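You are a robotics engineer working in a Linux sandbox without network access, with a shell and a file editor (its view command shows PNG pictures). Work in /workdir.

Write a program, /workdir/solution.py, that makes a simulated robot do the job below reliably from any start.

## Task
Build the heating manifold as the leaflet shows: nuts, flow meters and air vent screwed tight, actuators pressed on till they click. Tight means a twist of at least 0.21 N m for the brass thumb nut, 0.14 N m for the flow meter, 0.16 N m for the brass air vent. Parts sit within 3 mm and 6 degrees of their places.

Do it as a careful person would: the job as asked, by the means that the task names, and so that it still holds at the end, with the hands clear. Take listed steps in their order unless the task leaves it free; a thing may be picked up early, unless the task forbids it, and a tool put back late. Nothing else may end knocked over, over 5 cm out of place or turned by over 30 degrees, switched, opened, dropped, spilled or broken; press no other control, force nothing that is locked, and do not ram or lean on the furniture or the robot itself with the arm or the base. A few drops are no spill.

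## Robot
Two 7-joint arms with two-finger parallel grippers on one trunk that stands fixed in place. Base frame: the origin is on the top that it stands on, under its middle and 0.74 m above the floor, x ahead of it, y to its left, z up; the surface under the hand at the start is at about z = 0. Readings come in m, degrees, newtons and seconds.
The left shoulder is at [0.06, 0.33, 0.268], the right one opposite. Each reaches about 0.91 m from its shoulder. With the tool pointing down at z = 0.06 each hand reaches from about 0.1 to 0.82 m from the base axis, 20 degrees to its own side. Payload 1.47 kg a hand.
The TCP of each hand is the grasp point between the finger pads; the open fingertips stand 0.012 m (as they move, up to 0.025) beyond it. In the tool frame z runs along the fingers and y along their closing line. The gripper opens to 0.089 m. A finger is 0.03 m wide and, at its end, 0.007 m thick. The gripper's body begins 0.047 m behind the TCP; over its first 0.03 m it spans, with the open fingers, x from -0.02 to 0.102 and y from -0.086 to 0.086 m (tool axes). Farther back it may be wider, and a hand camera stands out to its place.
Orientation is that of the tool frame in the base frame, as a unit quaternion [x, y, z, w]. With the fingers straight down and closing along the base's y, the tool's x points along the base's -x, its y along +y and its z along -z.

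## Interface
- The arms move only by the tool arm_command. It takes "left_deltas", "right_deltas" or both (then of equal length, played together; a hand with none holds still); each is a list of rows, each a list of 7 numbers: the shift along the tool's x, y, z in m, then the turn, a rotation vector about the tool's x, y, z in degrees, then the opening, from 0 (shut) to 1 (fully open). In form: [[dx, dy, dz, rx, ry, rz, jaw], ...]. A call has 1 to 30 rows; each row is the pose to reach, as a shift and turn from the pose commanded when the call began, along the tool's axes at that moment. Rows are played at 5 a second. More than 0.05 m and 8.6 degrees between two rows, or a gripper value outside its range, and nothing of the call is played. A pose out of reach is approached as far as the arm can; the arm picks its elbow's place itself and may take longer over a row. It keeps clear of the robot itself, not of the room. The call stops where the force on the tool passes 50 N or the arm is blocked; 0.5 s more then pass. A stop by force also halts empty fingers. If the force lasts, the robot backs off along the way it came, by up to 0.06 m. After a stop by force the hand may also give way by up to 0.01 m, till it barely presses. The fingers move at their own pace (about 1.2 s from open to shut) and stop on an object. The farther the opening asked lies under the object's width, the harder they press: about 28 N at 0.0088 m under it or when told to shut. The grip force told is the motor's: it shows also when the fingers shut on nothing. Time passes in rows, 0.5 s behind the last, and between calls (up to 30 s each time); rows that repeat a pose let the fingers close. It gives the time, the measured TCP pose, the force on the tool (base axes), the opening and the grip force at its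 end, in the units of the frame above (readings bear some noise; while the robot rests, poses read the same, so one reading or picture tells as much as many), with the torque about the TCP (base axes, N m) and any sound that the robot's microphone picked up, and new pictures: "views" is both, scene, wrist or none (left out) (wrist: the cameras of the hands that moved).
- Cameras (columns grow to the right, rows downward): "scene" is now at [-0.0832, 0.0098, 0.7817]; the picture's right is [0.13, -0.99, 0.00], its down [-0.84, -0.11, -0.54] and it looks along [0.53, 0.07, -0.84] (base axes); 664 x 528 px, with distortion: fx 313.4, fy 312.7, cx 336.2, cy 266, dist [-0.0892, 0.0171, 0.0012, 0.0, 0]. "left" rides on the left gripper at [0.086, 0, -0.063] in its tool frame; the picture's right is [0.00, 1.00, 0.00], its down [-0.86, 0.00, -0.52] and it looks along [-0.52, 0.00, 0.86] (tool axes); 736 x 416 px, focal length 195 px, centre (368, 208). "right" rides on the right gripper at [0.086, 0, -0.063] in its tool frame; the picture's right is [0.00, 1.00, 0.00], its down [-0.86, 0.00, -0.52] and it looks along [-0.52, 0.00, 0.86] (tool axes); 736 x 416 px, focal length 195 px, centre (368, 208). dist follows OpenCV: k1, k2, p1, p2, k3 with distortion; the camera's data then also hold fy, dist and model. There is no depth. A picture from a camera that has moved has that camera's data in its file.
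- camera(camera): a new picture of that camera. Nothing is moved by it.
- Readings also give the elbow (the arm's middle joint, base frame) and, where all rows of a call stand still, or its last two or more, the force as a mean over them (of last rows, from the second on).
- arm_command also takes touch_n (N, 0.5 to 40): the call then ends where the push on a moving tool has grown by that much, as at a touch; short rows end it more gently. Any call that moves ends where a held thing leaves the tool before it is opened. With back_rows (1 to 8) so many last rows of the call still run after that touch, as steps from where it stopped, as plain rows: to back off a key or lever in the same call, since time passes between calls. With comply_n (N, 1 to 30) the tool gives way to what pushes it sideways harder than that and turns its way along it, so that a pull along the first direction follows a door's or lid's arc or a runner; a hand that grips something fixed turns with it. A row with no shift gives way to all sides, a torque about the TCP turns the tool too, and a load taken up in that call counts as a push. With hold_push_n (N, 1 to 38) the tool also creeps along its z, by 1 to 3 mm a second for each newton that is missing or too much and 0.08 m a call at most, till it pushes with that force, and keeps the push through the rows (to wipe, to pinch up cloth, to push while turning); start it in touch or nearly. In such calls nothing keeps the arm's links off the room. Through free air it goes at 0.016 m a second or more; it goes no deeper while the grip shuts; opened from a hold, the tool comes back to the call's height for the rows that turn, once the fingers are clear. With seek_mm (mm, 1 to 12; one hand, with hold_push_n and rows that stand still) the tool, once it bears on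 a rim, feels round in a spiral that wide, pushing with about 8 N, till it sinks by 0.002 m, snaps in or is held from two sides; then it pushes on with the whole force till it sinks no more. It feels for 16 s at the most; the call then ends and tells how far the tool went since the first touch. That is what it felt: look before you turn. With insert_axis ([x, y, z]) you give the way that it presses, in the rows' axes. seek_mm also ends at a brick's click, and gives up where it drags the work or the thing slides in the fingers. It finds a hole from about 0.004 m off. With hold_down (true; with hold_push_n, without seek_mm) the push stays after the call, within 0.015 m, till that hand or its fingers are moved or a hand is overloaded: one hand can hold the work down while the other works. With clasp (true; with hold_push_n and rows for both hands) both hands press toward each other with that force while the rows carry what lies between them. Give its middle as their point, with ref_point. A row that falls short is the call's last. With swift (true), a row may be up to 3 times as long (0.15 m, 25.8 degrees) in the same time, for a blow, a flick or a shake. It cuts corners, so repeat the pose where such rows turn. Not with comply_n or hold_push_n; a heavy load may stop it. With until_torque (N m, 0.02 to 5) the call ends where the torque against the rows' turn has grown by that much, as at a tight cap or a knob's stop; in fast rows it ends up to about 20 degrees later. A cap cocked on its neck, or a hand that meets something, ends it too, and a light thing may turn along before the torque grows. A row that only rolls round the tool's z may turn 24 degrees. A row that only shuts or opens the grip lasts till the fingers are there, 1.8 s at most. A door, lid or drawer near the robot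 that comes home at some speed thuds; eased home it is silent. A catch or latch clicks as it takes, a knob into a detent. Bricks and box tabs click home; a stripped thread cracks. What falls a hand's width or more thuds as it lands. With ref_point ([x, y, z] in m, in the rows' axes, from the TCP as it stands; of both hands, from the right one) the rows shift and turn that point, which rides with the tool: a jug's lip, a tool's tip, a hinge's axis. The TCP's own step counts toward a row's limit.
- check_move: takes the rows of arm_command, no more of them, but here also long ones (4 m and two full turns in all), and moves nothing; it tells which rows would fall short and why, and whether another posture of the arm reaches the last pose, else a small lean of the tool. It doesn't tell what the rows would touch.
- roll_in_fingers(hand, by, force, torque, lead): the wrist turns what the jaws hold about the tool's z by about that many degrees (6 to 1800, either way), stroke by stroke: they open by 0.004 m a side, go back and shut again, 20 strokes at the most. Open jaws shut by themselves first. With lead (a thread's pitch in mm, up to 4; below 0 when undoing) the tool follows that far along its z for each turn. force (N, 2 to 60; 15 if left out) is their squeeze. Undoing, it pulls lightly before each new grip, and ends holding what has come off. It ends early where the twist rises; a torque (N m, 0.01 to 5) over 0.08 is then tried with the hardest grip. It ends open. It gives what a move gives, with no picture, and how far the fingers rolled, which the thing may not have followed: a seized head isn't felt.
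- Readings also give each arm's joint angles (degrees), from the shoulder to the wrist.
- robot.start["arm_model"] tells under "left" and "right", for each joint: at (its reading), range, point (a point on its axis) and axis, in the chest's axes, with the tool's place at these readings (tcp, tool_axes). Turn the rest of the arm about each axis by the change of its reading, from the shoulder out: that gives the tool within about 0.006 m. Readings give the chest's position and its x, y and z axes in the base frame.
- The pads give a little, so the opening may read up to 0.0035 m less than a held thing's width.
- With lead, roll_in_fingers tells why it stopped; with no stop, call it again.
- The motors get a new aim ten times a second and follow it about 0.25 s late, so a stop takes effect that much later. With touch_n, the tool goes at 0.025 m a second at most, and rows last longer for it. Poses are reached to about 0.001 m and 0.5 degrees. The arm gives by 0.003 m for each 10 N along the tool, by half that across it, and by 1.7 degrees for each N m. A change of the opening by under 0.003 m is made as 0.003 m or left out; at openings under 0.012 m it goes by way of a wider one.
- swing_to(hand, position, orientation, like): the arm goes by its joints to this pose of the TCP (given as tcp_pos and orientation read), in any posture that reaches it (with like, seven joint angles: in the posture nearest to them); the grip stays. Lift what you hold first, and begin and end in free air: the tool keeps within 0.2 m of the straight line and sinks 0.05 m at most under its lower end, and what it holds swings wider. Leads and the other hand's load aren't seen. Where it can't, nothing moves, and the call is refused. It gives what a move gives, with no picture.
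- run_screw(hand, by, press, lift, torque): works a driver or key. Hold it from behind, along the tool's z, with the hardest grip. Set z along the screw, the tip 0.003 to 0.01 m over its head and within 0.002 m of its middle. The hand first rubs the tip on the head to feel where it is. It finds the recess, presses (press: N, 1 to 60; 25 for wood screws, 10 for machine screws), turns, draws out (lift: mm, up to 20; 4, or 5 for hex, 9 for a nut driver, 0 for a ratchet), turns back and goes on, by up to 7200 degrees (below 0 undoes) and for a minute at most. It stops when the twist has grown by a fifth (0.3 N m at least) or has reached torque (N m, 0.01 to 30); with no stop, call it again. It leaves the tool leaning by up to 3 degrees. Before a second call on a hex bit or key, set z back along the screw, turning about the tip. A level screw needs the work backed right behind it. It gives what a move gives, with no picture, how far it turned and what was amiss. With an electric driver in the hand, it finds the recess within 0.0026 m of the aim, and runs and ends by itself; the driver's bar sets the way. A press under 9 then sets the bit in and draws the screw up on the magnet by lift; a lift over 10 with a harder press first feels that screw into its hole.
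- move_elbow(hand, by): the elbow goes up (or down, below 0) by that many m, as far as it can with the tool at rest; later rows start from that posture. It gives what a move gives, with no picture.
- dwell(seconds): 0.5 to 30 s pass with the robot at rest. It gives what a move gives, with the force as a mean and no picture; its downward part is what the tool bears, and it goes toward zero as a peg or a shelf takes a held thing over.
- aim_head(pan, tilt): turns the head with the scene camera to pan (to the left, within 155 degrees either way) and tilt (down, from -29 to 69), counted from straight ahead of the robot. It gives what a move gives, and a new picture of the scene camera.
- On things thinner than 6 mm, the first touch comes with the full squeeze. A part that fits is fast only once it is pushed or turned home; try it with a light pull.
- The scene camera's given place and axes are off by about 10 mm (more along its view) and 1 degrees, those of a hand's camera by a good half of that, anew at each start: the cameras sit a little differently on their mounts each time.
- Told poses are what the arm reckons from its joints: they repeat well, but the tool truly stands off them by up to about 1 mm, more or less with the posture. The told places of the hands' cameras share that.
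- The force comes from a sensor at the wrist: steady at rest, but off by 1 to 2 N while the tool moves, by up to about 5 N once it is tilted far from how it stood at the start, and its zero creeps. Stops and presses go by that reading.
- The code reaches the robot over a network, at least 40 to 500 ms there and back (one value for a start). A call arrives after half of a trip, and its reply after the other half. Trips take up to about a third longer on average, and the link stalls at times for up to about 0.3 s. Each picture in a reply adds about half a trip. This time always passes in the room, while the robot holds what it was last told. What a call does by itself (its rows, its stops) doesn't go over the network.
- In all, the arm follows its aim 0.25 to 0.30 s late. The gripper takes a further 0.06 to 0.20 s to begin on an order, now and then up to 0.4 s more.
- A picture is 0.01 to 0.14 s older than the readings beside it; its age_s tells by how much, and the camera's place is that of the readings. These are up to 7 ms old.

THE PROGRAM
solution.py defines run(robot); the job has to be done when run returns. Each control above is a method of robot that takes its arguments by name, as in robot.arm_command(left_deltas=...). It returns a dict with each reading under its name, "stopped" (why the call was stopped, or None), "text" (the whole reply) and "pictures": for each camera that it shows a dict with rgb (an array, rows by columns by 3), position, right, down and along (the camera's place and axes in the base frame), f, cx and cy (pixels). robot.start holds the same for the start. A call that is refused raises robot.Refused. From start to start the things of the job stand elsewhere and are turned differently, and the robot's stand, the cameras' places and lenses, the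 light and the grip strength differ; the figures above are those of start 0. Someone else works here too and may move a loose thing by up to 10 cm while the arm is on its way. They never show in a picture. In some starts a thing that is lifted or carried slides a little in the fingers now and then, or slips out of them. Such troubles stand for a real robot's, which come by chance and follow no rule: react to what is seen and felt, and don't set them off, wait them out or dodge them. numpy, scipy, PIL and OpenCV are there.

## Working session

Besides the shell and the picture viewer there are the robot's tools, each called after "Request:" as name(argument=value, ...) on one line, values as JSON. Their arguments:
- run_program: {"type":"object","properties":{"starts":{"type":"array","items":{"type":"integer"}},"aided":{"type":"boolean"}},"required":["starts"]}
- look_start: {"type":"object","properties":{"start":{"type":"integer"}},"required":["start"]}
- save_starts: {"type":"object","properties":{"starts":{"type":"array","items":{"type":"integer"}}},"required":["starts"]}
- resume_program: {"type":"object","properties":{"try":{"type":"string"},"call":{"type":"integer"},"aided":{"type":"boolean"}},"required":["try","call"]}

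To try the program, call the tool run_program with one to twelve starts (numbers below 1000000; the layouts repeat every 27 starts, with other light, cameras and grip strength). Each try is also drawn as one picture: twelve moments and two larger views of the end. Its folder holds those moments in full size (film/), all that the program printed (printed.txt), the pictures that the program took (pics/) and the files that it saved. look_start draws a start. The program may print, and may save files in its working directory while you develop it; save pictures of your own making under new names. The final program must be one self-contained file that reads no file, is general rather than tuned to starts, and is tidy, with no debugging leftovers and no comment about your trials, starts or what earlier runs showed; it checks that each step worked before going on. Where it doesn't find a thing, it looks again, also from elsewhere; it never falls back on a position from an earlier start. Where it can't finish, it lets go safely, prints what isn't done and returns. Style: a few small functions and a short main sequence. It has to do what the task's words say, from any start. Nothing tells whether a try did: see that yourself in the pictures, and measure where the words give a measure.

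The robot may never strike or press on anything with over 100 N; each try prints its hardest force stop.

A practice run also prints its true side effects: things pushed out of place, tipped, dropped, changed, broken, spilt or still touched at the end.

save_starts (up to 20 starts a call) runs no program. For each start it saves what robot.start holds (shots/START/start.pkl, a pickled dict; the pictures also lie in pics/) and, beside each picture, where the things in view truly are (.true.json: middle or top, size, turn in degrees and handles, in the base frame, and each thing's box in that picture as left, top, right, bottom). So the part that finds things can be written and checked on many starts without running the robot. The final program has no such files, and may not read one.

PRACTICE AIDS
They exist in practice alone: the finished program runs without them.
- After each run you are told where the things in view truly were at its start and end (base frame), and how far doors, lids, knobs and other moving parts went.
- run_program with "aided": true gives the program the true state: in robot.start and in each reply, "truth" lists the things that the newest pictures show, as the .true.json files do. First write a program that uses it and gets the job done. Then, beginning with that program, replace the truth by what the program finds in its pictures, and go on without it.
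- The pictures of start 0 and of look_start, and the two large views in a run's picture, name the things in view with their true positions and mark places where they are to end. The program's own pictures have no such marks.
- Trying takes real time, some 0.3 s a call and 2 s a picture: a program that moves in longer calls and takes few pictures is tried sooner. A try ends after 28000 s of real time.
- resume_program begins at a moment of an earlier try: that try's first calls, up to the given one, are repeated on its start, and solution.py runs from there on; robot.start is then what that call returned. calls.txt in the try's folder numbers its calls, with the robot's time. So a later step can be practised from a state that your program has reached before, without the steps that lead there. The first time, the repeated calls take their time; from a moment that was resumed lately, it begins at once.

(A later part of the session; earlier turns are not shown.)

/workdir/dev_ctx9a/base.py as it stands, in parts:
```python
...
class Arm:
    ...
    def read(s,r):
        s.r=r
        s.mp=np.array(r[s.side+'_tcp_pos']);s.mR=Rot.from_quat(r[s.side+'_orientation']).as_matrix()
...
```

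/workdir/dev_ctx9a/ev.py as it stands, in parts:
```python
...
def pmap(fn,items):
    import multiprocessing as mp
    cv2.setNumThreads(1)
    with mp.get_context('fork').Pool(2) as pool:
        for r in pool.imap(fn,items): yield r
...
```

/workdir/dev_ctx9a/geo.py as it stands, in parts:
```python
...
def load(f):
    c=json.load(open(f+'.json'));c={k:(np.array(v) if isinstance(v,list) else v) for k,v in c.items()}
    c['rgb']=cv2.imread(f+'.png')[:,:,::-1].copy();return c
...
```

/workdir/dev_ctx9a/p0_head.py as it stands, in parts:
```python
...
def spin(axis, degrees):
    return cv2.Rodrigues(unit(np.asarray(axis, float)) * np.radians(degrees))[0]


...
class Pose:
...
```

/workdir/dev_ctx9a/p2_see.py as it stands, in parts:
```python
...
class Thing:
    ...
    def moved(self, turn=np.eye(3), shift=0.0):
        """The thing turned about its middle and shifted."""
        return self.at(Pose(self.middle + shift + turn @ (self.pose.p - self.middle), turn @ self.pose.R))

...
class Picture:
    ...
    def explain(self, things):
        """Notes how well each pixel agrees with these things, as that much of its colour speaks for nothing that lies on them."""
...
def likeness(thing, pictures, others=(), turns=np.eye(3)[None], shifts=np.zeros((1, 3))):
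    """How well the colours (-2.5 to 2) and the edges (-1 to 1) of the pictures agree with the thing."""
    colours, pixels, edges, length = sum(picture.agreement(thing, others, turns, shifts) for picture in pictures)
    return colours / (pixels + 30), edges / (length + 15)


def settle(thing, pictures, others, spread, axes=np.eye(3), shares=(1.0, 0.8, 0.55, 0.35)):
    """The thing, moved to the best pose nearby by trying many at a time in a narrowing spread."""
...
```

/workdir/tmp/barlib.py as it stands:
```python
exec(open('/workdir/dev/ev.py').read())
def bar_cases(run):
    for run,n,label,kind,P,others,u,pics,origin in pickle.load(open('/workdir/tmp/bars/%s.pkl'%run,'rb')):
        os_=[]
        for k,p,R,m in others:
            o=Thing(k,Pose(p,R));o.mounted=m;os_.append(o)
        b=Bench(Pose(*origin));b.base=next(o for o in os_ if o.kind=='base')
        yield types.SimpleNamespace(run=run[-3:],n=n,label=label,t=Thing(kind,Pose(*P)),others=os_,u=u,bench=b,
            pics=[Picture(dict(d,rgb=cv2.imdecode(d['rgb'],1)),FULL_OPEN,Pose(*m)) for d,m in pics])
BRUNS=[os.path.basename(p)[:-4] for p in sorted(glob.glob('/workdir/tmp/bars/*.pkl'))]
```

```bash
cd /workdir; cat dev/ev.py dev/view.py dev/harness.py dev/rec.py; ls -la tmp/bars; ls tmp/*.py
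```

```text
"""offline evaluation helpers; exec'd on top of the built source"""
import sys,time,pickle,os;sys.path.insert(0,'/workdir/dev')
import build,ds,view
exec(build.source())
def seen(t): return '%s(%d,%d,%d|%d)'%(t.kind,*np.round(t.middle*1000),round(angle(t.pose.axis,Z)))
def record(*a): pass
def checkpoint(*a): pass
def setup(k,recal=False):
    d=ds.get(k);f='/workdir/tmp/cal_%d.pkl'%k
    if recal or not os.path.exists(f):
        out={}
        for side,a in(('left',0),('right',4)):
            m,b,miss=calibrate([Picture(p,FULL_OPEN,Pose()) for p in d['pics'][a:a+4]]);out[side]=(m.p,m.R,b.p,b.R,miss)
        pickle.dump(out,open(f,'wb'))
    c=pickle.load(open(f,'rb'));d['cal']=c
    d['pic']=lambda i:Picture(d['pics'][i],FULL_OPEN,Pose(*c[d['pics'][i]['side']][:2]))
    b0,b1=Pose(*c['left'][2:4]),Pose(*c['right'][2:4]);d['bench']=Bench(b0.nudged(b0.step_to(b1)/2))
    d['nsurvey']=20 if k!=5 else 20
    if d['looks']:
        d['nsurvey']=min(20,len(d['pics']))
    return d
def fake_cell(bench):
    c=Cell.__new__(Cell);c.bench=bench;c.arms=[];c.astray=set();return c
def match(t,truth):
    us=[u for u in truth if u['kind']==t.kind]
    u=min(us,key=lambda u:np.linalg.norm(u['centre']-t.middle)) if us else None
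    if u is None or np.linalg.norm(u['centre']-t.middle)>0.03: return None
    return u
def errors(t,u):
    e=(t.middle-u['centre'])*1000;dt=angle(t.pose.axis,Z)-u['tilt'];dy=0
    if t.kind not in ROUND:
        dy=(np.degrees(np.arctan2(t.pose.R[1,0],t.pose.R[0,0]))-u['yaw']+180)%360-180
        if t.kind=='strap': dy=dy%180-90
    return e,dt,dy
def save_things(f,ts): pickle.dump([(t.kind,t.pose.p,t.pose.R) for t in ts],open(f,'wb'))
def load_things(f): return [Thing(k,Pose(p,R)) for k,p,R in pickle.load(open(f,'rb'))]
def pmap(fn,items):
    import multiprocessing as mp
    cv2.setNumThreads(1)
    with mp.get_context('fork').Pool(2) as pool:
        for r in pool.imap(fn,items): yield r
def layout(k):
    """start readings and the bench with the loose parts as the survey found them"""
    c=pickle.load(open('/workdir/tmp/cal_%d.pkl'%k,'rb'));b0,b1=Pose(*c['left'][2:4]),Pose(*c['right'][2:4]);b=Bench(b0.nudged(b0.step_to(b1)/2))
    b.loose=load_things('/workdir/tmp/found_%d.pkl'%k);st=pickle.load(open('/workdir/shots/%d/start.pkl'%k,'rb'));st.pop('pictures')
    return st,b
class Still:
    Refused=KeyError
    def __init__(s,start): s.start=start
    def dwell(s,**k): return dict(s.start,stopped=None)
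def draw_map(b,centre,half=0.15,extra=(),f='/workdir/tmp/a.png',S=3000):
    im=np.full((int(2*half*S),)*2+(3,),235,np.uint8)
    col=dict(steel=(150,150,150),brass=(40,160,200),red=(0,0,220),blue=(220,60,0),black=(20,20,20),white=(255,255,255),grey=(120,120,120),clear=(90,140,140),wood=(90,150,190),plate=(170,160,150))
    g=np.stack(np.meshgrid(np.arange(im.shape[0]),np.arange(im.shape[1]),indexing='ij'),-1)
    P=np.concatenate([centre[:2]+half-g/S,g[...,:1]*0],-1);im[b.ground(P)>.005]=(170,200,170)
    pts=[(p,col[l]) for t in [*b.others(),*extra] for p,l in zip(t.pose(t.shape.points),t.shape.looks) if p[2]<.12]
    for p,c in sorted(pts,key=lambda x:x[0][2]):
        v,u=((centre[:2]+half-p[:2])*S).astype(int);cv2.circle(im,(int(u),int(v)),5,c,-1)
    cv2.imwrite(f,im);return im
import harness,rec,glob,types
KINDS={v:k for k,v in harness.NAMES.items()}
def records(run,labels):
    """yields (record, cell, pictures newest last, truth) for the records of a run"""
    path='/workdir/runs/'+run;cs=rec.calls(path);f=open(path+'/records.pkl','rb')
    while True:
        try: r=pickle.load(f)
        except EOFError: return
        if r['label'] not in labels: continue
        c=Cell.__new__(Cell);c.arms=[types.SimpleNamespace(side=s) for s in('left','right')];harness.load(globals(),c,r)
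        idx=[i for i in range(max(1,r['index']-6),r['index']+1) if cs[i][0]=='camera'][-(1 if r['label']=='hold' else 2):];pics=[];truth=[]
        for i in idx:
            d=rec.picture(path,cs[i][2]);a=c.arms[d['side']=='right']
            w=next(x[2][d['side']+'_grip_width'] for x in cs[i::-1] if d['side']+'_grip_width' in x[2])
            pics.append(Picture(d,w,a.mount));truth+=[dict(t,kind=KINDS.get(t['name'],t['name'])) for t in cs[i][2].get('truth',[])]
        k,p,R=r['thing'];yield r,c,Thing(k,Pose(p,R)),pics,truth
RUNS=lambda pat:[os.path.basename(p) for p in sorted(glob.glob('/workdir/runs/'+pat))]
import cv2,numpy as np
def crop(p,things,centre,half,scale,others=(),draw=True):
    """zoomed crop of Picture p around world point with outlines of things"""
    c=p.project(np.asarray(centre));M=np.array([[scale,0,(half-c[0])*scale],[0,scale,(half-c[1])*scale]])
    im=cv2.warpAffine(p.rgb[:,:,::-1],M,(int(2*half*scale),)*2,flags=cv2.INTER_CUBIC)
    if draw:
        for t in things:
            _,uv,n=p.outline(t,[o for o in others if o is not t])
            for q in uv@M[:,:2].T+M[:,2]: cv2.circle(im,(int(q[0]*16),int(q[1]*16)),14,(255,0,255),-1,cv2.LINE_AA,4)
    return im
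def whole(p,things,scale=1,rows=300,label=True):
    im=cv2.resize(p.rgb[:rows,:,::-1],None,fx=scale,fy=scale,interpolation=cv2.INTER_CUBIC)
    for t in things:
        _,uv,n=p.outline(t,[o for o in things if o is not t])
        for q in (uv+.5)*scale-.5: cv2.circle(im,(int(q[0]*16),int(q[1]*16)),10,(255,0,255),-1,cv2.LINE_AA,4)
        if len(uv) and label: cv2.putText(im,t.kind[:7],tuple(int(v) for v in uv.min(0)*scale),0,0.4,(0,255,255),1)
    return im
def tile(ims,n):
    ims=list(ims)
    while len(ims)%n: ims.append(ims[0]*0)
    return np.vstack([np.hstack(ims[i:i+n]) for i in range(0,len(ims),n)])
"""development wrapper: runs the built source with call logging and notes"""
import sys,time,traceback,pickle,numpy as np
sys.path.insert(0,'/workdir/dev')
from rec import Rec
import build
NAMES={'red bar':'red flow bar','blue bar':'blue return bar','strap':'clamp strap','collar':'red lock collar','nut':'brass thumb nut','meter':'flow meter','vent':'brass air vent','actuator':'white actuator'}
def launch(robot,entry='run',extra='',resume=None):
    src=build.source()+extra;open('src.py','w').write(src)
    g={'__name__':'sol'};exec(compile(src,'src.py','exec'),g)
    robot=Rec(robot);f=open('notes.txt','w');rf=open('records.pkl','wb')
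    def fmt(w):
        if isinstance(w,(np.ndarray,tuple)):
            try: a=np.ravel(w).astype(float);return str(np.round(a,2 if np.abs(a).max()<2 else 1).tolist()).replace(' ','')
            except Exception: pass
        return '%.3g'%w if isinstance(w,float) else str(w).replace('\n',' | ')
    def note(*words): f.write('[%d %.0fs] '%(robot.n,robot.time)+' '.join(map(fmt,words))+'\n');f.flush()
    def seen(t):
        tilt=g['angle'](t.pose.axis,g['Z']);out='%s(%d,%d,%d|%d)'%(t.kind,*np.round(t.middle*1000),round(tilt))
        ts=[u for u in robot.truth if u['name']==NAMES.get(t.kind,t.kind) and np.linalg.norm(u['centre']-t.middle)<0.03]
        if ts:
            u=min(ts,key=lambda u:np.linalg.norm(u['centre']-t.middle));mid=(t.corners.min(0)+t.corners.max(0))/2 if False else t.middle
            out+='{%.1f,%.1f,%.1f|%d}'%(*((u['centre']-mid)*1000),round(u['tilt']-tilt))
        return out
    P=lambda q:(q.p,q.R);T=lambda ts:[(t.kind,*P(t.pose)) for t in ts]
    def snapshot(cell):
        b=cell.bench
        return dict(n=robot.n,model=robot.start['arm_model'],chest=robot.start['chest position'],origin=P(b.origin),base=P(b.base.pose),loose=T(b.loose),
            mounted={tuple(s):T([t])[0] for s,t in b.mounted.items()},busy=cell.arms.index(cell.busy),dropped=set(cell.astray),done=[tuple(s) for s in b.fast],rolled={tuple(s):r for s,r in cell.rolled.items()},
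            arms=[dict(mount=P(a.mount),opening=a.opening,width=a.width,held=a.held and (a.held.kind,*P(a.held.pose),a.held_width,dict(vars(a.grasp),pose=P(a.grasp.pose)))) for a in cell.arms])
    cur=[0];DONE=[[]];CELL=[None]
    def record(label,thing,arm):
        pickle.dump(dict(snapshot(CELL[0]),label=label,thing=T([thing])[0],side=arm.side,index=robot.index),rf);rf.flush()
    def checkpoint(cell,k):
        if isinstance(k,int): note('=== step',len(cell.bench.fast))
        pickle.dump(snapshot(cell),open('state_%d.pkl'%robot.n,'wb'))
    st=pickle.load(open('/workdir/runs/%s/state_%s.pkl'%resume,'rb')) if resume else None
    if st: robot.start=dict(robot.start,arm_model=st['model']);robot.start['chest position']=st['chest'];robot.n=st['n']
    def remaining(steps): return [s for s in steps if not set(s)<=CELL[0].bench.fast]
    def restore(cell):
        CELL[0]=cell
        if not st: return False
        load(g,cell,st)
        return True
    g.update(remaining=remaining,checkpoint=checkpoint,restore=restore,note=note,seen=seen,record=record,ROBOT=robot)
    try: g[entry](robot)
    except Exception:
        note('EXC',traceback.format_exc());print(traceback.format_exc()[-200:])
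    note('end real %.0f cpu %.0f'%(time.time()-robot.t0,time.process_time()))
def load(g,cell,st):
    Pose,Thing=g['Pose'],g['Thing'];b=cell.bench=g['Bench'](Pose(*st['origin']));b.base.pose=Pose(*st['base'])
    b.loose=[Thing(k,Pose(p,R)) for k,p,R in st['loose']];b.mounted={g['Seat'](*s):Thing(k,Pose(p,R)) for s,(k,p,R) in st['mounted'].items()}
    for a,d in zip(cell.arms,st['arms']):
        a.mount=Pose(*d['mount']);a.opening=d['opening'];h=d['held'];a.held,a.held_width,a.grasp=(Thing(h[0],Pose(h[1],h[2])),h[3],g['Grasp'].__new__(g['Grasp'])) if h else (None,0,None)
        if h: vars(a.grasp).update(h[4],pose=Pose(*h[4]['pose']))
    if cell.arms: cell.busy=cell.arms[st['busy']]
    cell.astray=st['dropped'] if isinstance(st['dropped'],set) else set(g['PARTS']) if st['dropped'] else set();b.fast={g['Seat'](*s) for s in st['done']};cell.rolled={s:0. for s in b.mounted};cell.rolled.update({g['Seat'](*s):r for s,r in st.get('rolled',{}).items()})
    for t in b.mounted.values(): t.mounted=True
import pickle,time,os,numpy as np,cv2
LIMIT=7500
class Rec:
    """development proxy: logs every call; pictures go to files of their own"""
    def __init__(s,robot):
        s._r=robot;s.start=robot.start;s.Refused=robot.Refused;s.n=0;s.time=0;s.truth=[];s.index=-1;s.f=open('calls.pkl','wb');s._dump(('start',{},robot.start));s.t0=time.time()
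    def _dump(s,x):
        s.index+=1;name,kw,r=x;pics={}
        for cam,p in (r.get('pictures') or {}).items():
            f='img_%04d_%s.png'%(s.index,cam);cv2.imwrite(f,p['rgb'][...,::-1]);pics[cam]=dict(p,rgb=f)
        pickle.dump((name,kw,dict(r,pictures=pics)),s.f);s.f.flush()
    def __getattr__(s,name):
        fn=getattr(s._r,name)
        def call(**kw):
            if time.time()-s.t0>LIMIT: raise RuntimeError('real time limit')
            try: r=fn(**kw)
            except s.Refused as e:
                s._dump((name,kw,{'refused':str(e)}));raise
            s.n+=1;s.last=r;s.truth=([t for t in r['truth']]+[t for t in s.truth if not any(u['name']==t['name'] and np.linalg.norm(np.subtract(u['centre'],t['centre']))<0.035 for u in r['truth'])])[:60] if name=='camera' and r.get('truth') else s.truth;s.time=r.get('time',s.time);s._dump((name,kw,r));return r
        return call
def calls(path):
    f=open(path+'/calls.pkl','rb');out=[]
    while True:
        try: out.append(pickle.load(f))
        except EOFError: return out
def picture(path,reply):
    (cam,p),=reply['pictures'].items()
    return dict(p,side=cam,rgb=cv2.imread(path+'/'+p['rgb'])[...,::-1].copy() if isinstance(p['rgb'],str) else p['rgb'])
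total 240548
drwxr-xr-x 2 agent agent     4096 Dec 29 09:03 .
drwxr-xr-x 3 agent agent     4096 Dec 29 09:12 ..
-rw-r--r-- 1 agent agent  5620751 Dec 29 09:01 024_start137.pkl
-rw-r--r-- 1 agent agent  6340656 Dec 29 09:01 024_start139.pkl
-rw-r--r-- 1 agent agent  5759499 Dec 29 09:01 024_start142.pkl
-rw-r--r-- 1 agent agent  5158201 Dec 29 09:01 024_start143.pkl
-rw-r--r-- 1 agent agent  5461475 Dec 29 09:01 024_start144.pkl
-rw-r--r-- 1 agent agent  5963265 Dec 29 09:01 024_start145.pkl
-rw-r--r-- 1 agent agent  5351455 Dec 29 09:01 024_start146.pkl
-rw-r--r-- 1 agent agent  5103703 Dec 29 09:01 024_start149.pkl
-rw-r--r-- 1 agent agent 16423280 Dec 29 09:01 024_start151.pkl
-rw-r--r-- 1 agent agent  6098099 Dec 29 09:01 024_start154.pkl
-rw-r--r-- 1 agent agent  5551587 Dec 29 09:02 024_start155.pkl
-rw-r--r-- 1 agent agent  5550334 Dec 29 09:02 024_start157.pkl
-rw-r--r-- 1 agent agent  5411610 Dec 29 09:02 025_start162.pkl
-rw-r--r-- 1 agent agent  6251926 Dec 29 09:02 025_start163.pkl
-rw-r--r-- 1 agent agent  6759428 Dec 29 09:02 025_start165.pkl
-rw-r--r-- 1 agent agent  7043337 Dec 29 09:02 025_start167.pkl
-rw-r--r-- 1 agent agent  6016376 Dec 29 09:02 025_start168.pkl
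-rw-r--r-- 1 agent agent  6609969 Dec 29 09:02 025_start174.pkl
-rw-r--r-- 1 agent agent  6137721 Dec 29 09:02 025_start175.pkl
-rw-r--r-- 1 agent agent  6329255 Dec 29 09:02 025_start177.pkl
-rw-r--r-- 1 agent agent  6496364 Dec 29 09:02 025_start179.pkl
-rw-r--r-- 1 agent agent  5786997 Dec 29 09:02 025_start186.pkl
-rw-r--r-- 1 agent agent  6073218 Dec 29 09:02 025_start187.pkl
-rw-r--r-- 1 agent agent  6046786 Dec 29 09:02 025_start188.pkl
-rw-r--r-- 1 agent agent  6505143 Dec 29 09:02 027_start189.pkl
-rw-r--r-- 1 agent agent  9739002 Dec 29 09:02 027_start192.pkl
-rw-r--r-- 1 agent agent  7539980 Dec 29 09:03 027_start194.pkl
-rw-r--r-- 1 agent agent  6589076 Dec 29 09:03 027_start195.pkl
-rw-r--r-- 1 agent agent 13386060 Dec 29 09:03 027_start201.pkl
-rw-r--r-- 1 agent agent  5907034 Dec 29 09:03 027_start204.pkl
-rw-r--r-- 1 agent agent  7733209 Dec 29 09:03 027_start206.pkl
-rw-r--r-- 1 agent agent  5380704 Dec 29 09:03 027_start207.pkl
-rw-r--r-- 1 agent agent  5941052 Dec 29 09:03 027_start210.pkl
-rw-r--r-- 1 agent agent  5302369 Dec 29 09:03 027_start212.pkl
-rw-r--r-- 1 agent agent 10662654 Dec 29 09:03 027_start213.pkl
-rw-r--r-- 1 agent agent  8199700 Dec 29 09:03 027_start215.pkl
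tmp/bar1.py
tmp/bar2.py
tmp/bar3.py
tmp/barlib.py
tmp/bench.py
tmp/cal1.py
tmp/cal2.py
tmp/cal3.py
tmp/cal4.py
tmp/cal5.py
tmp/cl.py
tmp/clean.py
tmp/close.py
tmp/col.py
tmp/cover.py
tmp/dry.py
tmp/e1.py
tmp/e2.py
tmp/e8a.py
tmp/e8b.py
tmp/e9a.py
tmp/edit.py
tmp/ev1.py
tmp/ex1.py
tmp/ex2.py
tmp/fin.py
tmp/find1.py
tmp/find2.py
tmp/gather.py
tmp/insp1.py
tmp/insp2.py
tmp/insp3.py
tmp/keep.py
tmp/keep2.py
tmp/lift1.py
tmp/look1.py
tmp/meet.py
tmp/mk.py
tmp/moved.py
tmp/oldout.py
tmp/plan1.py
tmp/plan2.py
tmp/plan3.py
tmp/pokes.py
tmp/pp.py
tmp/probe.py
tmp/probe2.py
tmp/reach.py
tmp/shapefit.py
tmp/show.py
tmp/slide1.py
tmp/slide2.py
tmp/slide3.py
tmp/slide4.py
tmp/sol.py
tmp/stops.py
tmp/strap1.py
tmp/strap2.py
tmp/top1.py
tmp/top2.py
tmp/top3.py
tmp/top4.py
tmp/trk1.py
tmp/trk2.py
tmp/trk3.py
tmp/trk4.py
tmp/txt.py
tmp/v1.py
tmp/v2.py
```

```bash
cd /workdir; cat tmp/bar1.py; echo ------; cat tmp/bar2.py; echo; grep -n "bar" runs/027_start192/notes.txt | cut -c1-220 | head -50
```

```text
exec(open('/workdir/dev/ev.py').read())
def job(run):
    out=[]
    for r,c,t,pics,truth in records(run,('hold',)):
        if t.kind not in BARS or abs(t.pose.R[1,0])<.99 or not c.bench.on_plate(t.middle): continue
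        u=match(t,truth);b=c.bench
        if not u: continue
        f=fit(t,pics,[],(0.003,0.0005,0.003,0.003,0.01,0.003),(6,4,3,2,2),t.pose.R)
        c.track(pics,b.base.pose.p+[t.middle[0]-b.base.pose.p[0],0,.046],t)
        by=b.base.pose.p[1]/MM;by-=round(by/50)*50
        out.append((run[-3:],t.kind[0],r['side'][0],(u['centre'][1]-t.middle[1])/MM,(u['centre'][1]-f.middle[1])/MM,by,(u['centre'][2]-t.middle[2])/MM,(u['centre'][2]-f.middle[2])/MM))
    return out
res=[x for o in pmap(job,RUNS('02[34]_*')) for x in o];a=np.array([x[3:] for x in res])
print(len(a),'prior, fit, base, z prior, z fit: mean',a.mean(0).round(2),'sd',a.std(0).round(2),'prior+base',(a[:,0]+a[:,2]).std().round(2),'fit+base',(a[:,1]+a[:,2]).std().round(2),'mix',(a[:,:2].mean(1)+a[:,2]).std().round(2))
print([(x[:3],np.round(x[3:6],1).tolist()) for x in res if abs(x[4]+x[5])>1.3])
------
exec(open('/workdir/dev/ev.py').read())
def job(run):
    out=[]
    for r,c,t,pics,truth in records(run,('confirm','look')):
        if t.kind not in BARS: continue
        b=c.bench;u=match(t,truth)
        if u is None: continue
        others=[o for o in b.others() if not(o.kind==t.kind)]
        out.append((run,r['n'],r['label'],t.kind,(t.pose.p,t.pose.R),[(o.kind,o.pose.p,o.pose.R,o.mounted) for o in others],u,[(dict(position=p.told.p,right=p.told.R[:,0],down=p.told.R[:,1],along=p.told.R[:,2],f=p.focal,cx=p.centre[0]+.5,cy=p.centre[1]+.5,rgb=cv2.imencode('.png',p.rgb)[1]),(lambda m:(m.p,m.R))(p.told.inv()@p.camera)) for p in pics],(b.origin.p,b.origin.R)))
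    pickle.dump(out,open('/workdir/tmp/bars/%s.pkl'%run,'wb'));return len(out)
os.makedirs('/workdir/tmp/bars',exist_ok=True)
print(list(pmap(job,RUNS('02[457]_*'))))

3:[57 147s] found red bar(420,462,45|0){0.7,0.5,1.7|0} blue bar(260,222,31|85){-0.9,0.2,-0.6|-3} strap(158,89,12|8){1.1,0.5,2.4|2} actuator(409,-278,29|90) strap(218,133,15|0){0.2,0.4,1.8|0} actuator(413,-138,29|90){0.3,
8:[84 249s] take blue bar(259,221,29|83){-0.5,0.9,0.9|-1} left tilt 43 cost 347 fits 0 spare 9
9:[90 264s] TROUBLE the blue bar slipped
11:[103 296s] take blue bar(254,181,38|89){1.2,0.9,1.4|1} left tilt 3 cost 73 fits 0 spare 16
12:[109 308s] hold blue bar(255,181,105|89){1.1,1.1,1.7|1} 1.73 0.364 70
13:[110 310s] TROUBLE the blue bar slipped
15:[123 341s] take blue bar(267,247,38|53){0.7,1.9,2.5|-4} left tilt 38 cost 116 fits 1 spare 16
16:[129 356s] TROUBLE the blue bar slipped
18:[142 387s] take red bar(421,462,46|0){0.1,1.1,1.0|0} left tilt 0 cost 0 fits 1 spare 16
19:[148 400s] hold red bar(421,461,113|0){-0.7,0.7,0.5|0} 1.85 0.36 32
20:[152 407s] hold red bar(402,49,98|0){-0.1,1.9,1.4|0} 1.84 0.365 32
24:[160 419s] inspect red bar(403,48,61|0){0.3,1.6,0.3|0} [0.49,0.3,0.18] [0.15,0.12,-0.25] [1.76,0.51]
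26:[168 438s] push blue bar(256,334,45|127){0.8,0.6,1.1|0} [-5.5,-31.1,-0.0]
27:[181 467s] push blue bar(256,334,45|128){1.1,1.1,1.0|-1} [-30.0,-51.8,0.2]
28:[193 493s] push blue bar(256,334,44|128){1.3,1.1,1.7|0} [-29.5,-52.2,-0.1]
29:[205 518s] push blue bar(256,334,45|127){1.3,0.9,1.2|1} [-29.8,-52.2,-0.1]
30:[210 524s] TROUBLE no blue bar was found that can be taken
31:[248 613s] found strap(217,131,17|0){1.0,1.9,0.4|0} strap(158,88,16|0){1.1,1.2,-2.5|9} actuator(409,-279,29|90) actuator(193,-130,30|90){0.3,0.9,0.4|0} blue thermometer(501,-335,24|0){0.9,0.8,1.1|0} red thermometer(34
33:[248 613s] TROUBLE no blue bar was found that can be taken
34:[300 792s] found strap(218,131,17|0){0.5,1.8,0.3|0} strap(158,88,14|6){0.8,0.5,-0.8|3} actuator(193,-130,30|90){0.1,1.1,0.4|0} actuator(409,-279,29|90) actuator(405,-427,25|180) red thermometer(346,-177,24|0){0.5,0.7,
36:[300 792s] TROUBLE no blue bar was found that can be taken
37:[349 961s] found blue bar(255,338,36|70){2.2,-4.2,9.6|57} strap(157,88,13|8){2.5,0.5,-0.0|1} strap(218,131,16|0){1.2,1.8,0.8|0} actuator(409,-279,29|90) actuator(193,-130,30|90){0.2,1.0,0.4|0} actuator(405,-427,25|180
39:[357 1008s] take blue bar(256,336,45|58){0.9,-1.7,1.0|69} left tilt 43 cost 119 fits 1 spare 16
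40:[363 1021s] hold blue bar(266,309,101|58){3.4,-3.5,-2.9|84} 0.667 0.134 20.9
41:[367 1028s] hold blue bar(312,48,98|0){6.0,0.9,2.9|160} 1.04 0.126 20.9
48:[381 1047s] hold blue bar(314,48,99|0){6.9,0.6,3.2|160} 1.06 0.121 20.9 SLID [-1.8,0.0,6.8] 0.3
52:[389 1058s] inspect blue bar(313,49,61|1){-1.1,-0.7,6.8|127} [0.2,0.07,0.7] [-0.45,0.39,-0.04] [0.34,0.02]
53:[389 1058s] TROUBLE the blue bar does not sit on its seat
55:[410 1138s] push blue bar(312,48,68|127){-0.5,-0.1,-0.1|1} [-3.9,-33.2,1.4]
56:[424 1180s] push blue bar(315,36,68|122){-0.3,0.0,-0.6|0} [-13.5,34.1,1.1]
57:[437 1218s] push blue bar(314,45,67|127){1.0,0.3,1.4|-2} [-4.1,28.7,-0.6]
58:[453 1261s] push blue bar(314,62,67|124){0.4,0.6,1.0|0} [-7.0,-18.6,1.0]
59:[459 1268s] TROUBLE no blue bar was found that can be taken
60:[496 1346s] found strap(217,131,17|0){1.6,2.0,0.4|0} strap(157,88,13|6){0.7,0.4,0.3|2} actuator(409,-279,29|90) actuator(193,-130,29|90){0.3,1.0,0.5|0} red thermometer(346,-177,24|0){1.2,0.8,1.1|0} blue thermometer(50
62:[496 1346s] TROUBLE no blue bar was found that can be taken
64:[527 1492s] push blue bar(313,45,68|135){1.2,0.9,0.5|-3} [-5.2,-27.5,-0.2]
65:[543 1539s] push blue bar(316,43,68|136){0.3,0.2,-0.3|0} [-3.7,29.5,-0.4]
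66:[548 1546s] gone blue bar(316,43,68|136){-3.7,22.2,-0.3|1} [0.95,0.23]
67:[548 1546s] TROUBLE no blue bar was found that can be taken
69:[569 1678s] push blue bar(311,65,67|139){0.9,0.5,0.7|-2} [-9.7,-27.7,2.0]
70:[582 1710s] push blue bar(312,60,67|138){0.9,0.5,0.7|-1} [-4.8,-14.5,1.5]
71:[596 1745s] push blue bar(312,58,67|135){0.6,0.5,0.5|-1} [-8.0,-23.3,2.4]
72:[611 1783s] push blue bar(312,52,67|137){1.0,1.6,1.2|-2} [-1.4,-30.1,0.6]
73:[617 1791s] TROUBLE no blue bar was found that can be taken
75:[631 1834s] push blue bar(313,33,69|147){0.3,1.7,-0.8|-3} [-20.4,51.1,1.0]
76:[636 1841s] gone blue bar(313,33,69|147) [0.6,0.29]
77:[643 1866s] take blue bar(309,68,62|23){0.8,-3.1,4.9|127} left tilt 23 cost 25 fits 1 spare 16
78:[649 1880s] hold blue bar(294,68,125|23){-1.6,-2.2,5.7|133} 1.66 0.157 32
79:[652 1883s] hold blue bar(313,48,99|0){0.5,-2.0,6.3|179} 1.73 0.143 32
83:[660 1895s] inspect blue bar(313,48,62|1){0.3,-2.7,-0.1|179} [1.15,-0.09,1.6] [0.18,-0.51,0.02] [1.06,0.36]
```

```bash
cd /workdir; for r in 027_start206 027_start201; do echo == $r; grep -n "bar" runs/$r/notes.txt | grep -v found | cut -c1-200 | head -40; done
```

```text
== 027_start206
5:[60 178s] take blue bar(408,245,50|0){0.2,-0.5,0.6|0} left tilt 0 cost 60 fits 1 spare 16
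6:[66 190s] hold blue bar(408,246,119|0){0.1,-1.1,0.2|0} 1.64 0.431 24.8
7:[68 194s] TROUBLE the blue bar slipped
9:[85 240s] take blue bar(319,59,49|42){-1.1,-0.8,-0.7|92} left tilt 42 cost 86 fits 1 spare 16
10:[93 259s] hold blue bar(339,78,107|42){0.3,-1.6,-0.5|96} 0.831 0.185 32
11:[97 265s] hold blue bar(363,0,98|0){0.4,-0.4,-0.1|180} 0.714 0.219 32
15:[105 276s] inspect blue bar(364,1,62|1){0.5,-0.4,-0.1|179} [-0.83,0.5,1.55] [0.78,0.69,0.17] [1.57,0.38]
17:[109 284s] take red bar(434,286,48|5){-0.2,3.0,0.2|13} left tilt 5 cost 5 fits 1 spare 16
19:[112 292s] TROUBLE the fingers did not close on the red bar
21:[125 319s] take red bar(433,287,48|18){0.8,-0.1,0.1|0} left tilt 18 cost 23 fits 1 spare 16
22:[131 331s] hold red bar(432,275,113|17){1.2,-0.3,-0.4|1} 1.83 0.303 32
23:[136 344s] hold red bar(453,2,98|0){0.3,-1.8,-0.2|1} 1.84 0.373 32
27:[144 355s] inspect red bar(453,1,61|1){0.3,-1.1,0.1|-1} [-0.63,-0.12,0.43] [0.49,0.46,0.21] [1.76,0.53]
29:[148 360s] inspect red bar(453,1,62|0){0.3,-1.2,-0.6|0} [-0.7,-0.25,1.12] [0.39,0.3,0.23] [1.83,0.54]
31:[152 365s] inspect blue bar(363,1,62|1){0.7,-1.1,0.1|179} [-0.52,0.47,1.35] [0.97,0.71,0.22] [1.62,0.36]
== 027_start201
8:[79 232s] take blue bar(410,245,51|6){-2.0,-0.3,0.1|-6} left tilt 6 cost 6 fits 1 spare 16
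9:[85 244s] hold blue bar(411,241,117|6){-2.4,0.9,1.0|0} 1.69 0.297 31.9
10:[89 251s] hold blue bar(364,-1,98|0){-0.2,2.7,-3.0|1} 1.74 0.248 31.9
14:[97 263s] inspect blue bar(363,0,62|0){0.7,0.5,-1.1|0} [-0.89,0.68,1.63] [-0.04,-0.39,-0.12] [1.64,0.47]
16:[101 271s] take red bar(435,403,49|6){-2.0,1.1,-0.8|-4} left tilt 6 cost 6 fits 1 spare 16
17:[107 283s] hold red bar(435,406,115|6){-2.6,-0.3,-0.2|-1} 1.73 0.289 31.9
18:[111 291s] hold red bar(453,-1,98|0){-0.8,-1.4,-0.6|1} 1.76 0.34 31.9
22:[119 303s] inspect red bar(455,-2,62|0){-0.9,-0.2,-1.0|0} [1.13,0.79,1.5] [-0.08,0.41,-0.02] [1.68,0.48]
24:[123 308s] inspect red bar(455,-2,62|0){-0.8,-0.2,-1.0|0} [1.02,0.71,1.51] [0.0,0.39,0.0] [1.67,0.48]
26:[127 314s] inspect blue bar(365,1,63|1){-0.7,-0.2,-2.0|-1} [-2.1,0.6,2.5] [0.05,0.75,-0.06] [1.6,0.46]
27:[127 314s] TROUBLE the blue bar does not sit on its seat
29:[135 325s] take blue bar(366,2,63|6){-2.0,-1.0,-2.3|-6} left tilt 6 cost 12 fits 1 spare 16
31:[146 350s] laid down blue bar(243,75,47|0)
33:[150 355s] take blue bar(248,64,50|7){-3.3,0.3,3.7|0} left tilt 7 cost 20 fits 1 spare 16
34:[157 374s] hold blue bar(244,61,117|7){-1.2,0.9,4.6|2} 1.72 0.244 31.9
35:[160 378s] hold blue bar(366,-1,98|0){-0.6,0.9,4.7|4} 1.74 0.256 31.9
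39:[168 391s] inspect blue bar(364,-1,62|1){0.4,0.6,-1.1|-1} [0.16,0.9,1.59] [0.36,-0.54,0.0] [1.57,0.47]
41:[172 396s] inspect red bar(454,-3,61|0){0.3,1.2,-0.5|0} [2.6,1.0,1.0] [0.14,-0.18,0.0] [1.67,0.49]
42:[172 396s] TROUBLE the red bar does not sit on its seat
44:[180 406s] take red bar(455,-3,63|6){-1.2,1.4,-1.6|-6} left tilt 6 cost 12 fits 1 spare 16
46:[191 432s] laid down red bar(243,75,47|0)
49:[230 546s] take red bar(245,67,53|7){-1.5,1.3,1.3|0} left tilt 7 cost 8 fits 1 spare 16
50:[236 559s] hold red bar(241,63,120|7){-1.1,1.5,2.2|2} 1.83 0.261 31.9
51:[240 569s] hold red bar(453,0,98|0){-0.5,-0.7,2.2|4} 1.84 0.265 31.9
55:[248 582s] inspect red bar(455,-2,62|0){-0.7,-0.7,-1.3|0} [1.48,0.48,1.76] [0.3,0.27,0.03] [1.53,0.45]
57:[252 586s] inspect red bar(455,-1,63|1){-0.7,-2.1,-1.7|-1} [0.4,0.7,2.2] [-0.03,0.83,0.22] [1.36,0.43]
59:[256 592s] inspect blue bar(365,0,60|0){-1.1,0.2,0.5|0} [-0.66,0.83,-0.01] [0.29,-0.36,0.09] [1.56,0.42]
```

```bash
cd /workdir; export OMP_NUM_THREADS=1 OPENBLAS_NUM_THREADS=1; cat > tmp/bar4.py <<'E'
exec(open('/workdir/tmp/barlib.py').read())
def true_bar(c):
    "best fitting thing at the true centre, yaw, tilt (either side)"
    best=None
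    for s in (1,-1):
        t=Thing(c.t.kind,Pose(R=spin(Z,c.u['yaw'])@spin(X,s*c.u['tilt'])));t=t.moved(shift=np.array(c.u['centre'])-t.middle)
        t=fit(settle(t,c.pics,c.others,[.001]*3+[.005]*3),c.pics,c.others,(0.004,0.004,0.003,0.03,0.03,0.03),(3,2,2))
        sc=np.ravel(likeness(t,c.pics,c.others))@[1,2]
        if best is None or sc>best[0]: best=(sc,t)
        if c.u['tilt']<3 or c.u['tilt']>177: break
    return best[1]
def job(run):
    out=[]
    for c in bar_cases(run):
        for p in c.pics: p.explain([o for o in c.others if o.kind=='base' or o.mounted])
        t=true_bar(c);row=[]
        for turn in (0,180):
            for roll in (0,90,180,270):
                o=t.at(t.pose@Pose(R=spin(Z,turn)@spin(X,roll)))
                row.append(np.ravel(likeness(o,c.pics,c.others)))
        along=[abs(p.tool.R[:,1]@t.pose.R[:,0]) for p in c.pics]
        out.append((c.run,c.n,c.label,c.t.kind,c.u['tilt'],np.array(row),along,(t.pose.p,t.pose.R)))
    return out
res=[x for o in pmap(job,BRUNS) for x in o];pickle.dump(res,open('/workdir/tmp/bar4.pkl','wb'))
for lab in('look','confirm'):
    r=[x for x in res if x[2]==lab];a=np.array([x[5] for x in r]);d=a[:,:1]-a
    print(lab,len(r))
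    for k,name in enumerate(['same','r90','r180','r270','rev','rev r90','rev r180','rev r270']):
        if k: print('  %-9s colour'%name,np.percentile(d[:,k,0],[0,2,10,50]).round(3),'edge',np.percentile(d[:,k,1],[0,2,10,50]).round(3),'sum',np.percentile(d[:,k]@[1,2],[0,2,10,50]).round(3))
E
time python3 tmp/bar4.py
```

```text
look 100
  r90       colour [0.666 0.937 1.378 2.155] edge [0.005 0.127 0.158 0.211] sum [0.676 1.267 1.849 2.624]
  r180      colour [0.123 0.19  0.256 0.403] edge [-0.005  0.01   0.05   0.099] sum [0.178 0.383 0.45  0.605]
  r270      colour [0.877 1.144 1.239 2.189] edge [0.094 0.14  0.18  0.211] sum [1.11  1.524 1.65  2.603]
  rev       colour [-0.036 -0.006  0.006  0.079] edge [0.002 0.004 0.013 0.037] sum [-0.     0.015  0.048  0.158]
  rev r90   colour [0.825 1.148 1.276 2.198] edge [0.095 0.135 0.181 0.21 ] sum [1.014 1.541 1.689 2.614]
  rev r180  colour [0.149 0.194 0.26  0.403] edge [-0.005  0.01   0.05   0.099] sum [0.22  0.383 0.452 0.606]
  rev r270  colour [0.666 0.937 1.335 2.179] edge [0.005 0.128 0.159 0.212] sum [0.676 1.267 1.807 2.614]
confirm 156
  r90       colour [1.367 2.046 2.084 2.213] edge [0.114 0.126 0.138 0.189] sum [1.765 2.397 2.462 2.582]
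  r180      colour [0.182 0.246 0.479 0.584] edge [0.03  0.035 0.05  0.081] sum [0.432 0.499 0.595 0.762]
  r270      colour [1.14  2.046 2.085 2.198] edge [0.144 0.154 0.171 0.192] sum [1.447 2.381 2.452 2.582]
  rev       colour [-0.     0.     0.101  0.146] edge [-0.     0.001  0.024  0.037] sum [-0.     0.002  0.165  0.219]
  rev r90   colour [1.146 2.045 2.087 2.208] edge [0.145 0.153 0.168 0.194] sum [1.458 2.388 2.453 2.591]
  rev r180  colour [0.139 0.255 0.479 0.584] edge [0.03  0.035 0.05  0.081] sum [0.42  0.487 0.595 0.762]
  rev r270  colour [1.381 2.046 2.084 2.22 ] edge [0.113 0.127 0.141 0.19 ] sum [1.777 2.403 2.47  2.574]
real	2m0.839s
user	3m52.181s
sys	0m0.591s
```

```bash
cd /workdir; python3 - <<'E'
import pickle,numpy as np
res=pickle.load(open('tmp/bar4.pkl','rb'))
for lab in ('look','confirm'):
  for lo,hi in ((0,.3),(.3,.8),(.8,1.01)):
    r=[x for x in res if x[2]==lab and lo<=max(x[6])<hi]
    if r: print(lab,lo,len(r),np.percentile([(x[5][0]-x[5][4])@[1,2] for x in r],[0,5,20,50,100]).round(3))
print([(x[0],x[1],x[2],x[3],round(x[4]),np.round(x[6],1).tolist(),round((x[5][0]-x[5][4])@[1,2],3)) for x in res if (x[5][0]-x[5][4])@[1,2]<0.04])
E
sed -n 44,50p runs/027_start201/notes.txt | cut -c1-260
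```

```text
look 0 94 [-0.     0.034  0.081  0.163  0.31 ]
look 0.8 6 [0.015 0.042 0.124 0.14  0.199]
confirm 0 150 [-0.     0.141  0.191  0.219  0.304]
confirm 0.3 4 [0.199 0.204 0.216 0.227 0.243]
confirm 0.8 2 [0.024 0.036 0.07  0.139 0.255]
[('177', 85, 'look', 'red bar', 3, [0.0, 0.0], np.float64(0.035)), ('192', 103, 'look', 'blue bar', 90, [0.0, 0.0], np.float64(0.021)), ('192', 357, 'look', 'blue bar', 127, [1.0, 1.0], np.float64(0.015)), ('192', 389, 'confirm', 'blue bar', 128, [1.0, 1.0], np.float64(0.024)), ('192', 643, 'look', 'blue bar', 150, [0.0, 0.0], np.float64(0.016)), ('192', 660, 'confirm', 'blue bar', 180, [0.0, 0.0], np.float64(0.0)), ('192', 669, 'confirm', 'blue bar', 180, [0.0, 0.0], np.float64(0.0)), ('201', 230, 'look', 'red bar', 7, [0.0, 0.0], np.float64(-0.0)), ('204', 84, 'look', 'red bar', 3, [0.0, 0.0], np.float64(0.015)), ('206', 85, 'look', 'blue bar', 134, [0.0, 0.0], np.float64(0.031)), ('206', 105, 'confirm', 'blue bar', 180, [0.0, 0.0], np.float64(-0.0)), ('206', 152, 'confirm', 'blue bar', 180, [0.0, 0.0], np.float64(-0.0))]
[180 406s] take red bar(455,-3,63|6){-1.2,1.4,-1.6|-6} left tilt 6 cost 12 fits 1 spare 16
[184 418s] TROUBLE the left arm was held up: it fell short
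[191 432s] laid down red bar(243,75,47|0)
[223 505s] found red bar(244,65,49|2){-0.9,2.5,5.3|5} actuator(367,-226,30|90){0.6,0.8,0.4|0} actuator(286,-342,30|90){1.4,1.3,0.3|0} strap(217,583,4|16) actuator(561,-413,30|90) red thermometer(261,-252,24|0){-0.2,1.2,0.9|0} strap(238,-69,12|7){-0.5,1.5,2.1|-
[223 505s] === step 1
[230 546s] take red bar(245,67,53|7){-1.5,1.3,1.3|0} left tilt 7 cost 8 fits 1 spare 16
[236 559s] hold red bar(241,63,120|7){-1.1,1.5,2.2|2} 1.83 0.261 31.9
```

```bash
cd /workdir; cat tmp/fin.py; ls runs/027_start189 | grep -v -e img_ -e state_; for n in 024 025 027; do python3 tmp/fin.py $n | cut -c1-250; done
```

```text
"""final truth relative to the nuts' midpoint"""
import sys;sys.path.insert(0,'/workdir/dev')
import rec,glob,numpy as np
np.set_printoptions(precision=1,suppress=True,linewidth=200)
for p in sorted(glob.glob('/workdir/runs/'+sys.argv[1]+'_*')):
    cs=rec.calls(p);T=[x[2]['truth'] for x in cs if x[2].get('truth')]
    if not T: continue
    T=T[-1];n=sorted((np.array(t['centre']) for t in T if 'nut' in t['name']),key=lambda c:c[1])
    if len(n)<2 or min(c[2] for c in n)<.09: continue
    o=(n[0]+n[1])/2*[1,1,0];y=(n[1]-n[0]);y/=np.linalg.norm(y);R=np.array([np.cross(y,[0,0,1]),y,[0,0,1]])
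    print(p[-3:],(o*1e3)[:2],'yaw %.1f'%np.degrees(-y[0]),*(R@(np.array(t['centre'])-o)*1e3 for t in T if 'bar' in t['name'] or 'strap' in t['name']))
calls.pkl
calls.txt
film
film.png
notes.txt
pics
printed.txt
records.pkl
solution.py
src.py
137 [408. -50.] yaw -0.0 [44.  0. 60.] [-44.  -1.  60.] [-1. 88. 79.] [  0. -89.  79.]
139 [358.   0.] yaw -0.0 [45.  1. 60.] [-44.   1.  60.] [  0. -87.  79.] [ 1. 89. 79.]
142 [408.  50.] yaw -0.0 [45.  1. 60.] [-44.  -1.  60.] [ 0. 88. 79.] [  2. -88.  79.]
143 [407.5  50. ] yaw 0.3 [44.5  0.7 60. ] [-45.5  -0.7  60. ] [ 1. 88. 79.] [ -1. -88.  79.]
144 [408. 100.] yaw -0.0 [45. -2. 60.] [-44.   1.  60.] [ -1. -90.  79.] [ 2. 89. 79.]
145 [408.  50.] yaw -0.0 [46.  1. 60.] [-44.   1.  60.] [  2. -87.  79.] [ 0. 89. 79.]
146 [358.   0.] yaw -0.0 [45.  2. 60.] [-44.   1.  60.] [  1. -87.  79.] [ 0. 90. 79.]
149 [358.   0.] yaw -0.0 [45.  1. 60.] [-44.   0.  60.] [ 1. 89. 79.] [  1. -88.  79.]
151 [359.5  99. ] yaw 1.0 [45.5 -1.8 60. ] [-44.5  -2.2  60. ] [ -1. -89.  84.] [ 2. 87. 79.]
154 [408.   0.] yaw -0.0 [45. -1. 60.] [-44.  -1.  60.] [ 1. 87. 79.] [  1. -89.  79.]
155 [358. 100.] yaw -0.0 [44.  1. 60.] [-44.  -2.  60.] [  1. -89.  79.] [ 1. 87. 79.]
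157 [408.  50.] yaw -0.0 [46. -1. 60.] [-44.   0.  60.] [ 2. 88. 79.] [  1. -88.  79.]
162 [408.  50.] yaw -0.0 [46. -1. 60.] [-44.  -1.  60.] [  1. -89.  79.] [ 1. 88. 79.]
163 [408.   0.] yaw -0.0 [45. -2. 60.] [-45.  -1.  60.] [ -1. -89.  79.] [ 1. 88. 79.]
165 [358.  50.] yaw -0.0 [45.  0. 60.] [-44.  -1.  60.] [ 1. 87. 79.] [  1. -89.  79.]
167 [408.5  50. ] yaw 0.3 [44.5 -1.3 60. ] [-44.5   2.3  60. ] [  0. -87.  79.] [ 1. 90. 79.]
168 [408. -50.] yaw -0.0 [45.  0. 60.] [-44.  -2.  60.] [  0. -88.  79.] [ 1. 88. 79.]
174 [408.   0.] yaw -0.0 [46.  0. 60.] [-44.   0.  60.] [  1. -90.  79.] [ 2. 89. 79.]
175 [408. -50.] yaw -0.0 [46.  0. 60.] [-44.   1.  60.] [ 0. 87. 79.] [  2. -88.  79.]
177 [408.  50.] yaw -0.0 [46.  1. 60.] [-44.   0.  60.] [ 2. 88. 79.] [  1. -87.  79.]
179 [413.  -2.] yaw 2.0 [45.  -0.5 60. ] [-45.1  -1.5  60. ] [  1.  -87.1  79. ] [ 1. 87. 79.]
187 [358.   0.] yaw -0.0 [44.  0. 60.] [-44.   0.  60.] [  1. -88.  79.] [ 0. 89. 79.]
188 [358.   1.] yaw -0.0 [45.  1. 60.] [-44.  -1.  60.] [ 1. 87. 79.] [  1. -90.  79.]
189 [408.  50.] yaw -0.0 [45.  0. 60.] [-45.  -2.  60.] [  0. -89.  79.] [-1. 88. 79.]
192 [359.  49.] yaw -0.0 [45.  3. 60.] [-44.  -4.  61.] [ 1. 87. 79.] [  0. -89.  79.]
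194 [408.  50.] yaw -0.0 [45.  0. 60.] [-44.   0.  60.] [  1. -87.  79.] [-1. 89. 79.]
195 [408. -50.] yaw -0.0 [46.  0. 60.] [-44.  -2.  60.] [  1. -89.  79.] [ 1. 89. 79.]
201 [408.5   0. ] yaw -0.3 [45.5 -2.7 60. ] [-44.5  -0.3  60. ] [  1. -88.  79.] [ 1. 87. 79.]
204 [408.  50.] yaw -0.0 [46.  0. 60.] [-44.   0.  60.] [  1. -89.  79.] [ 1. 89. 79.]
206 [409.   0.] yaw -0.0 [45.  0. 60.] [-44.   0.  61.] [  1. -89.  79.] [ 0. 88. 79.]
207 [358. 100.] yaw -0.0 [46.  0. 60.] [-45.   3.  60.] [ 0. 89. 79.] [  0. -87.  79.]
210 [408.   0.] yaw -0.0 [44.  1. 60.] [-45.   1.  60.] [  1. -89.  79.] [ 1. 90. 79.]
212 [408.  50.] yaw -0.0 [45. -1. 60.] [-45.  -1.  60.] [ 0. 89. 79.] [  0. -89.  79.]
213 [358.   0.] yaw -0.0 [45.  1. 60.] [-44.   0.  60.] [  1. -90.  79.] [ 2. 88. 79.]
215 [358.   0.] yaw -0.0 [45. -1. 60.] [-45.  -1.  60.] [ 1. 88. 79.] [ -1. -89.  79.]
```

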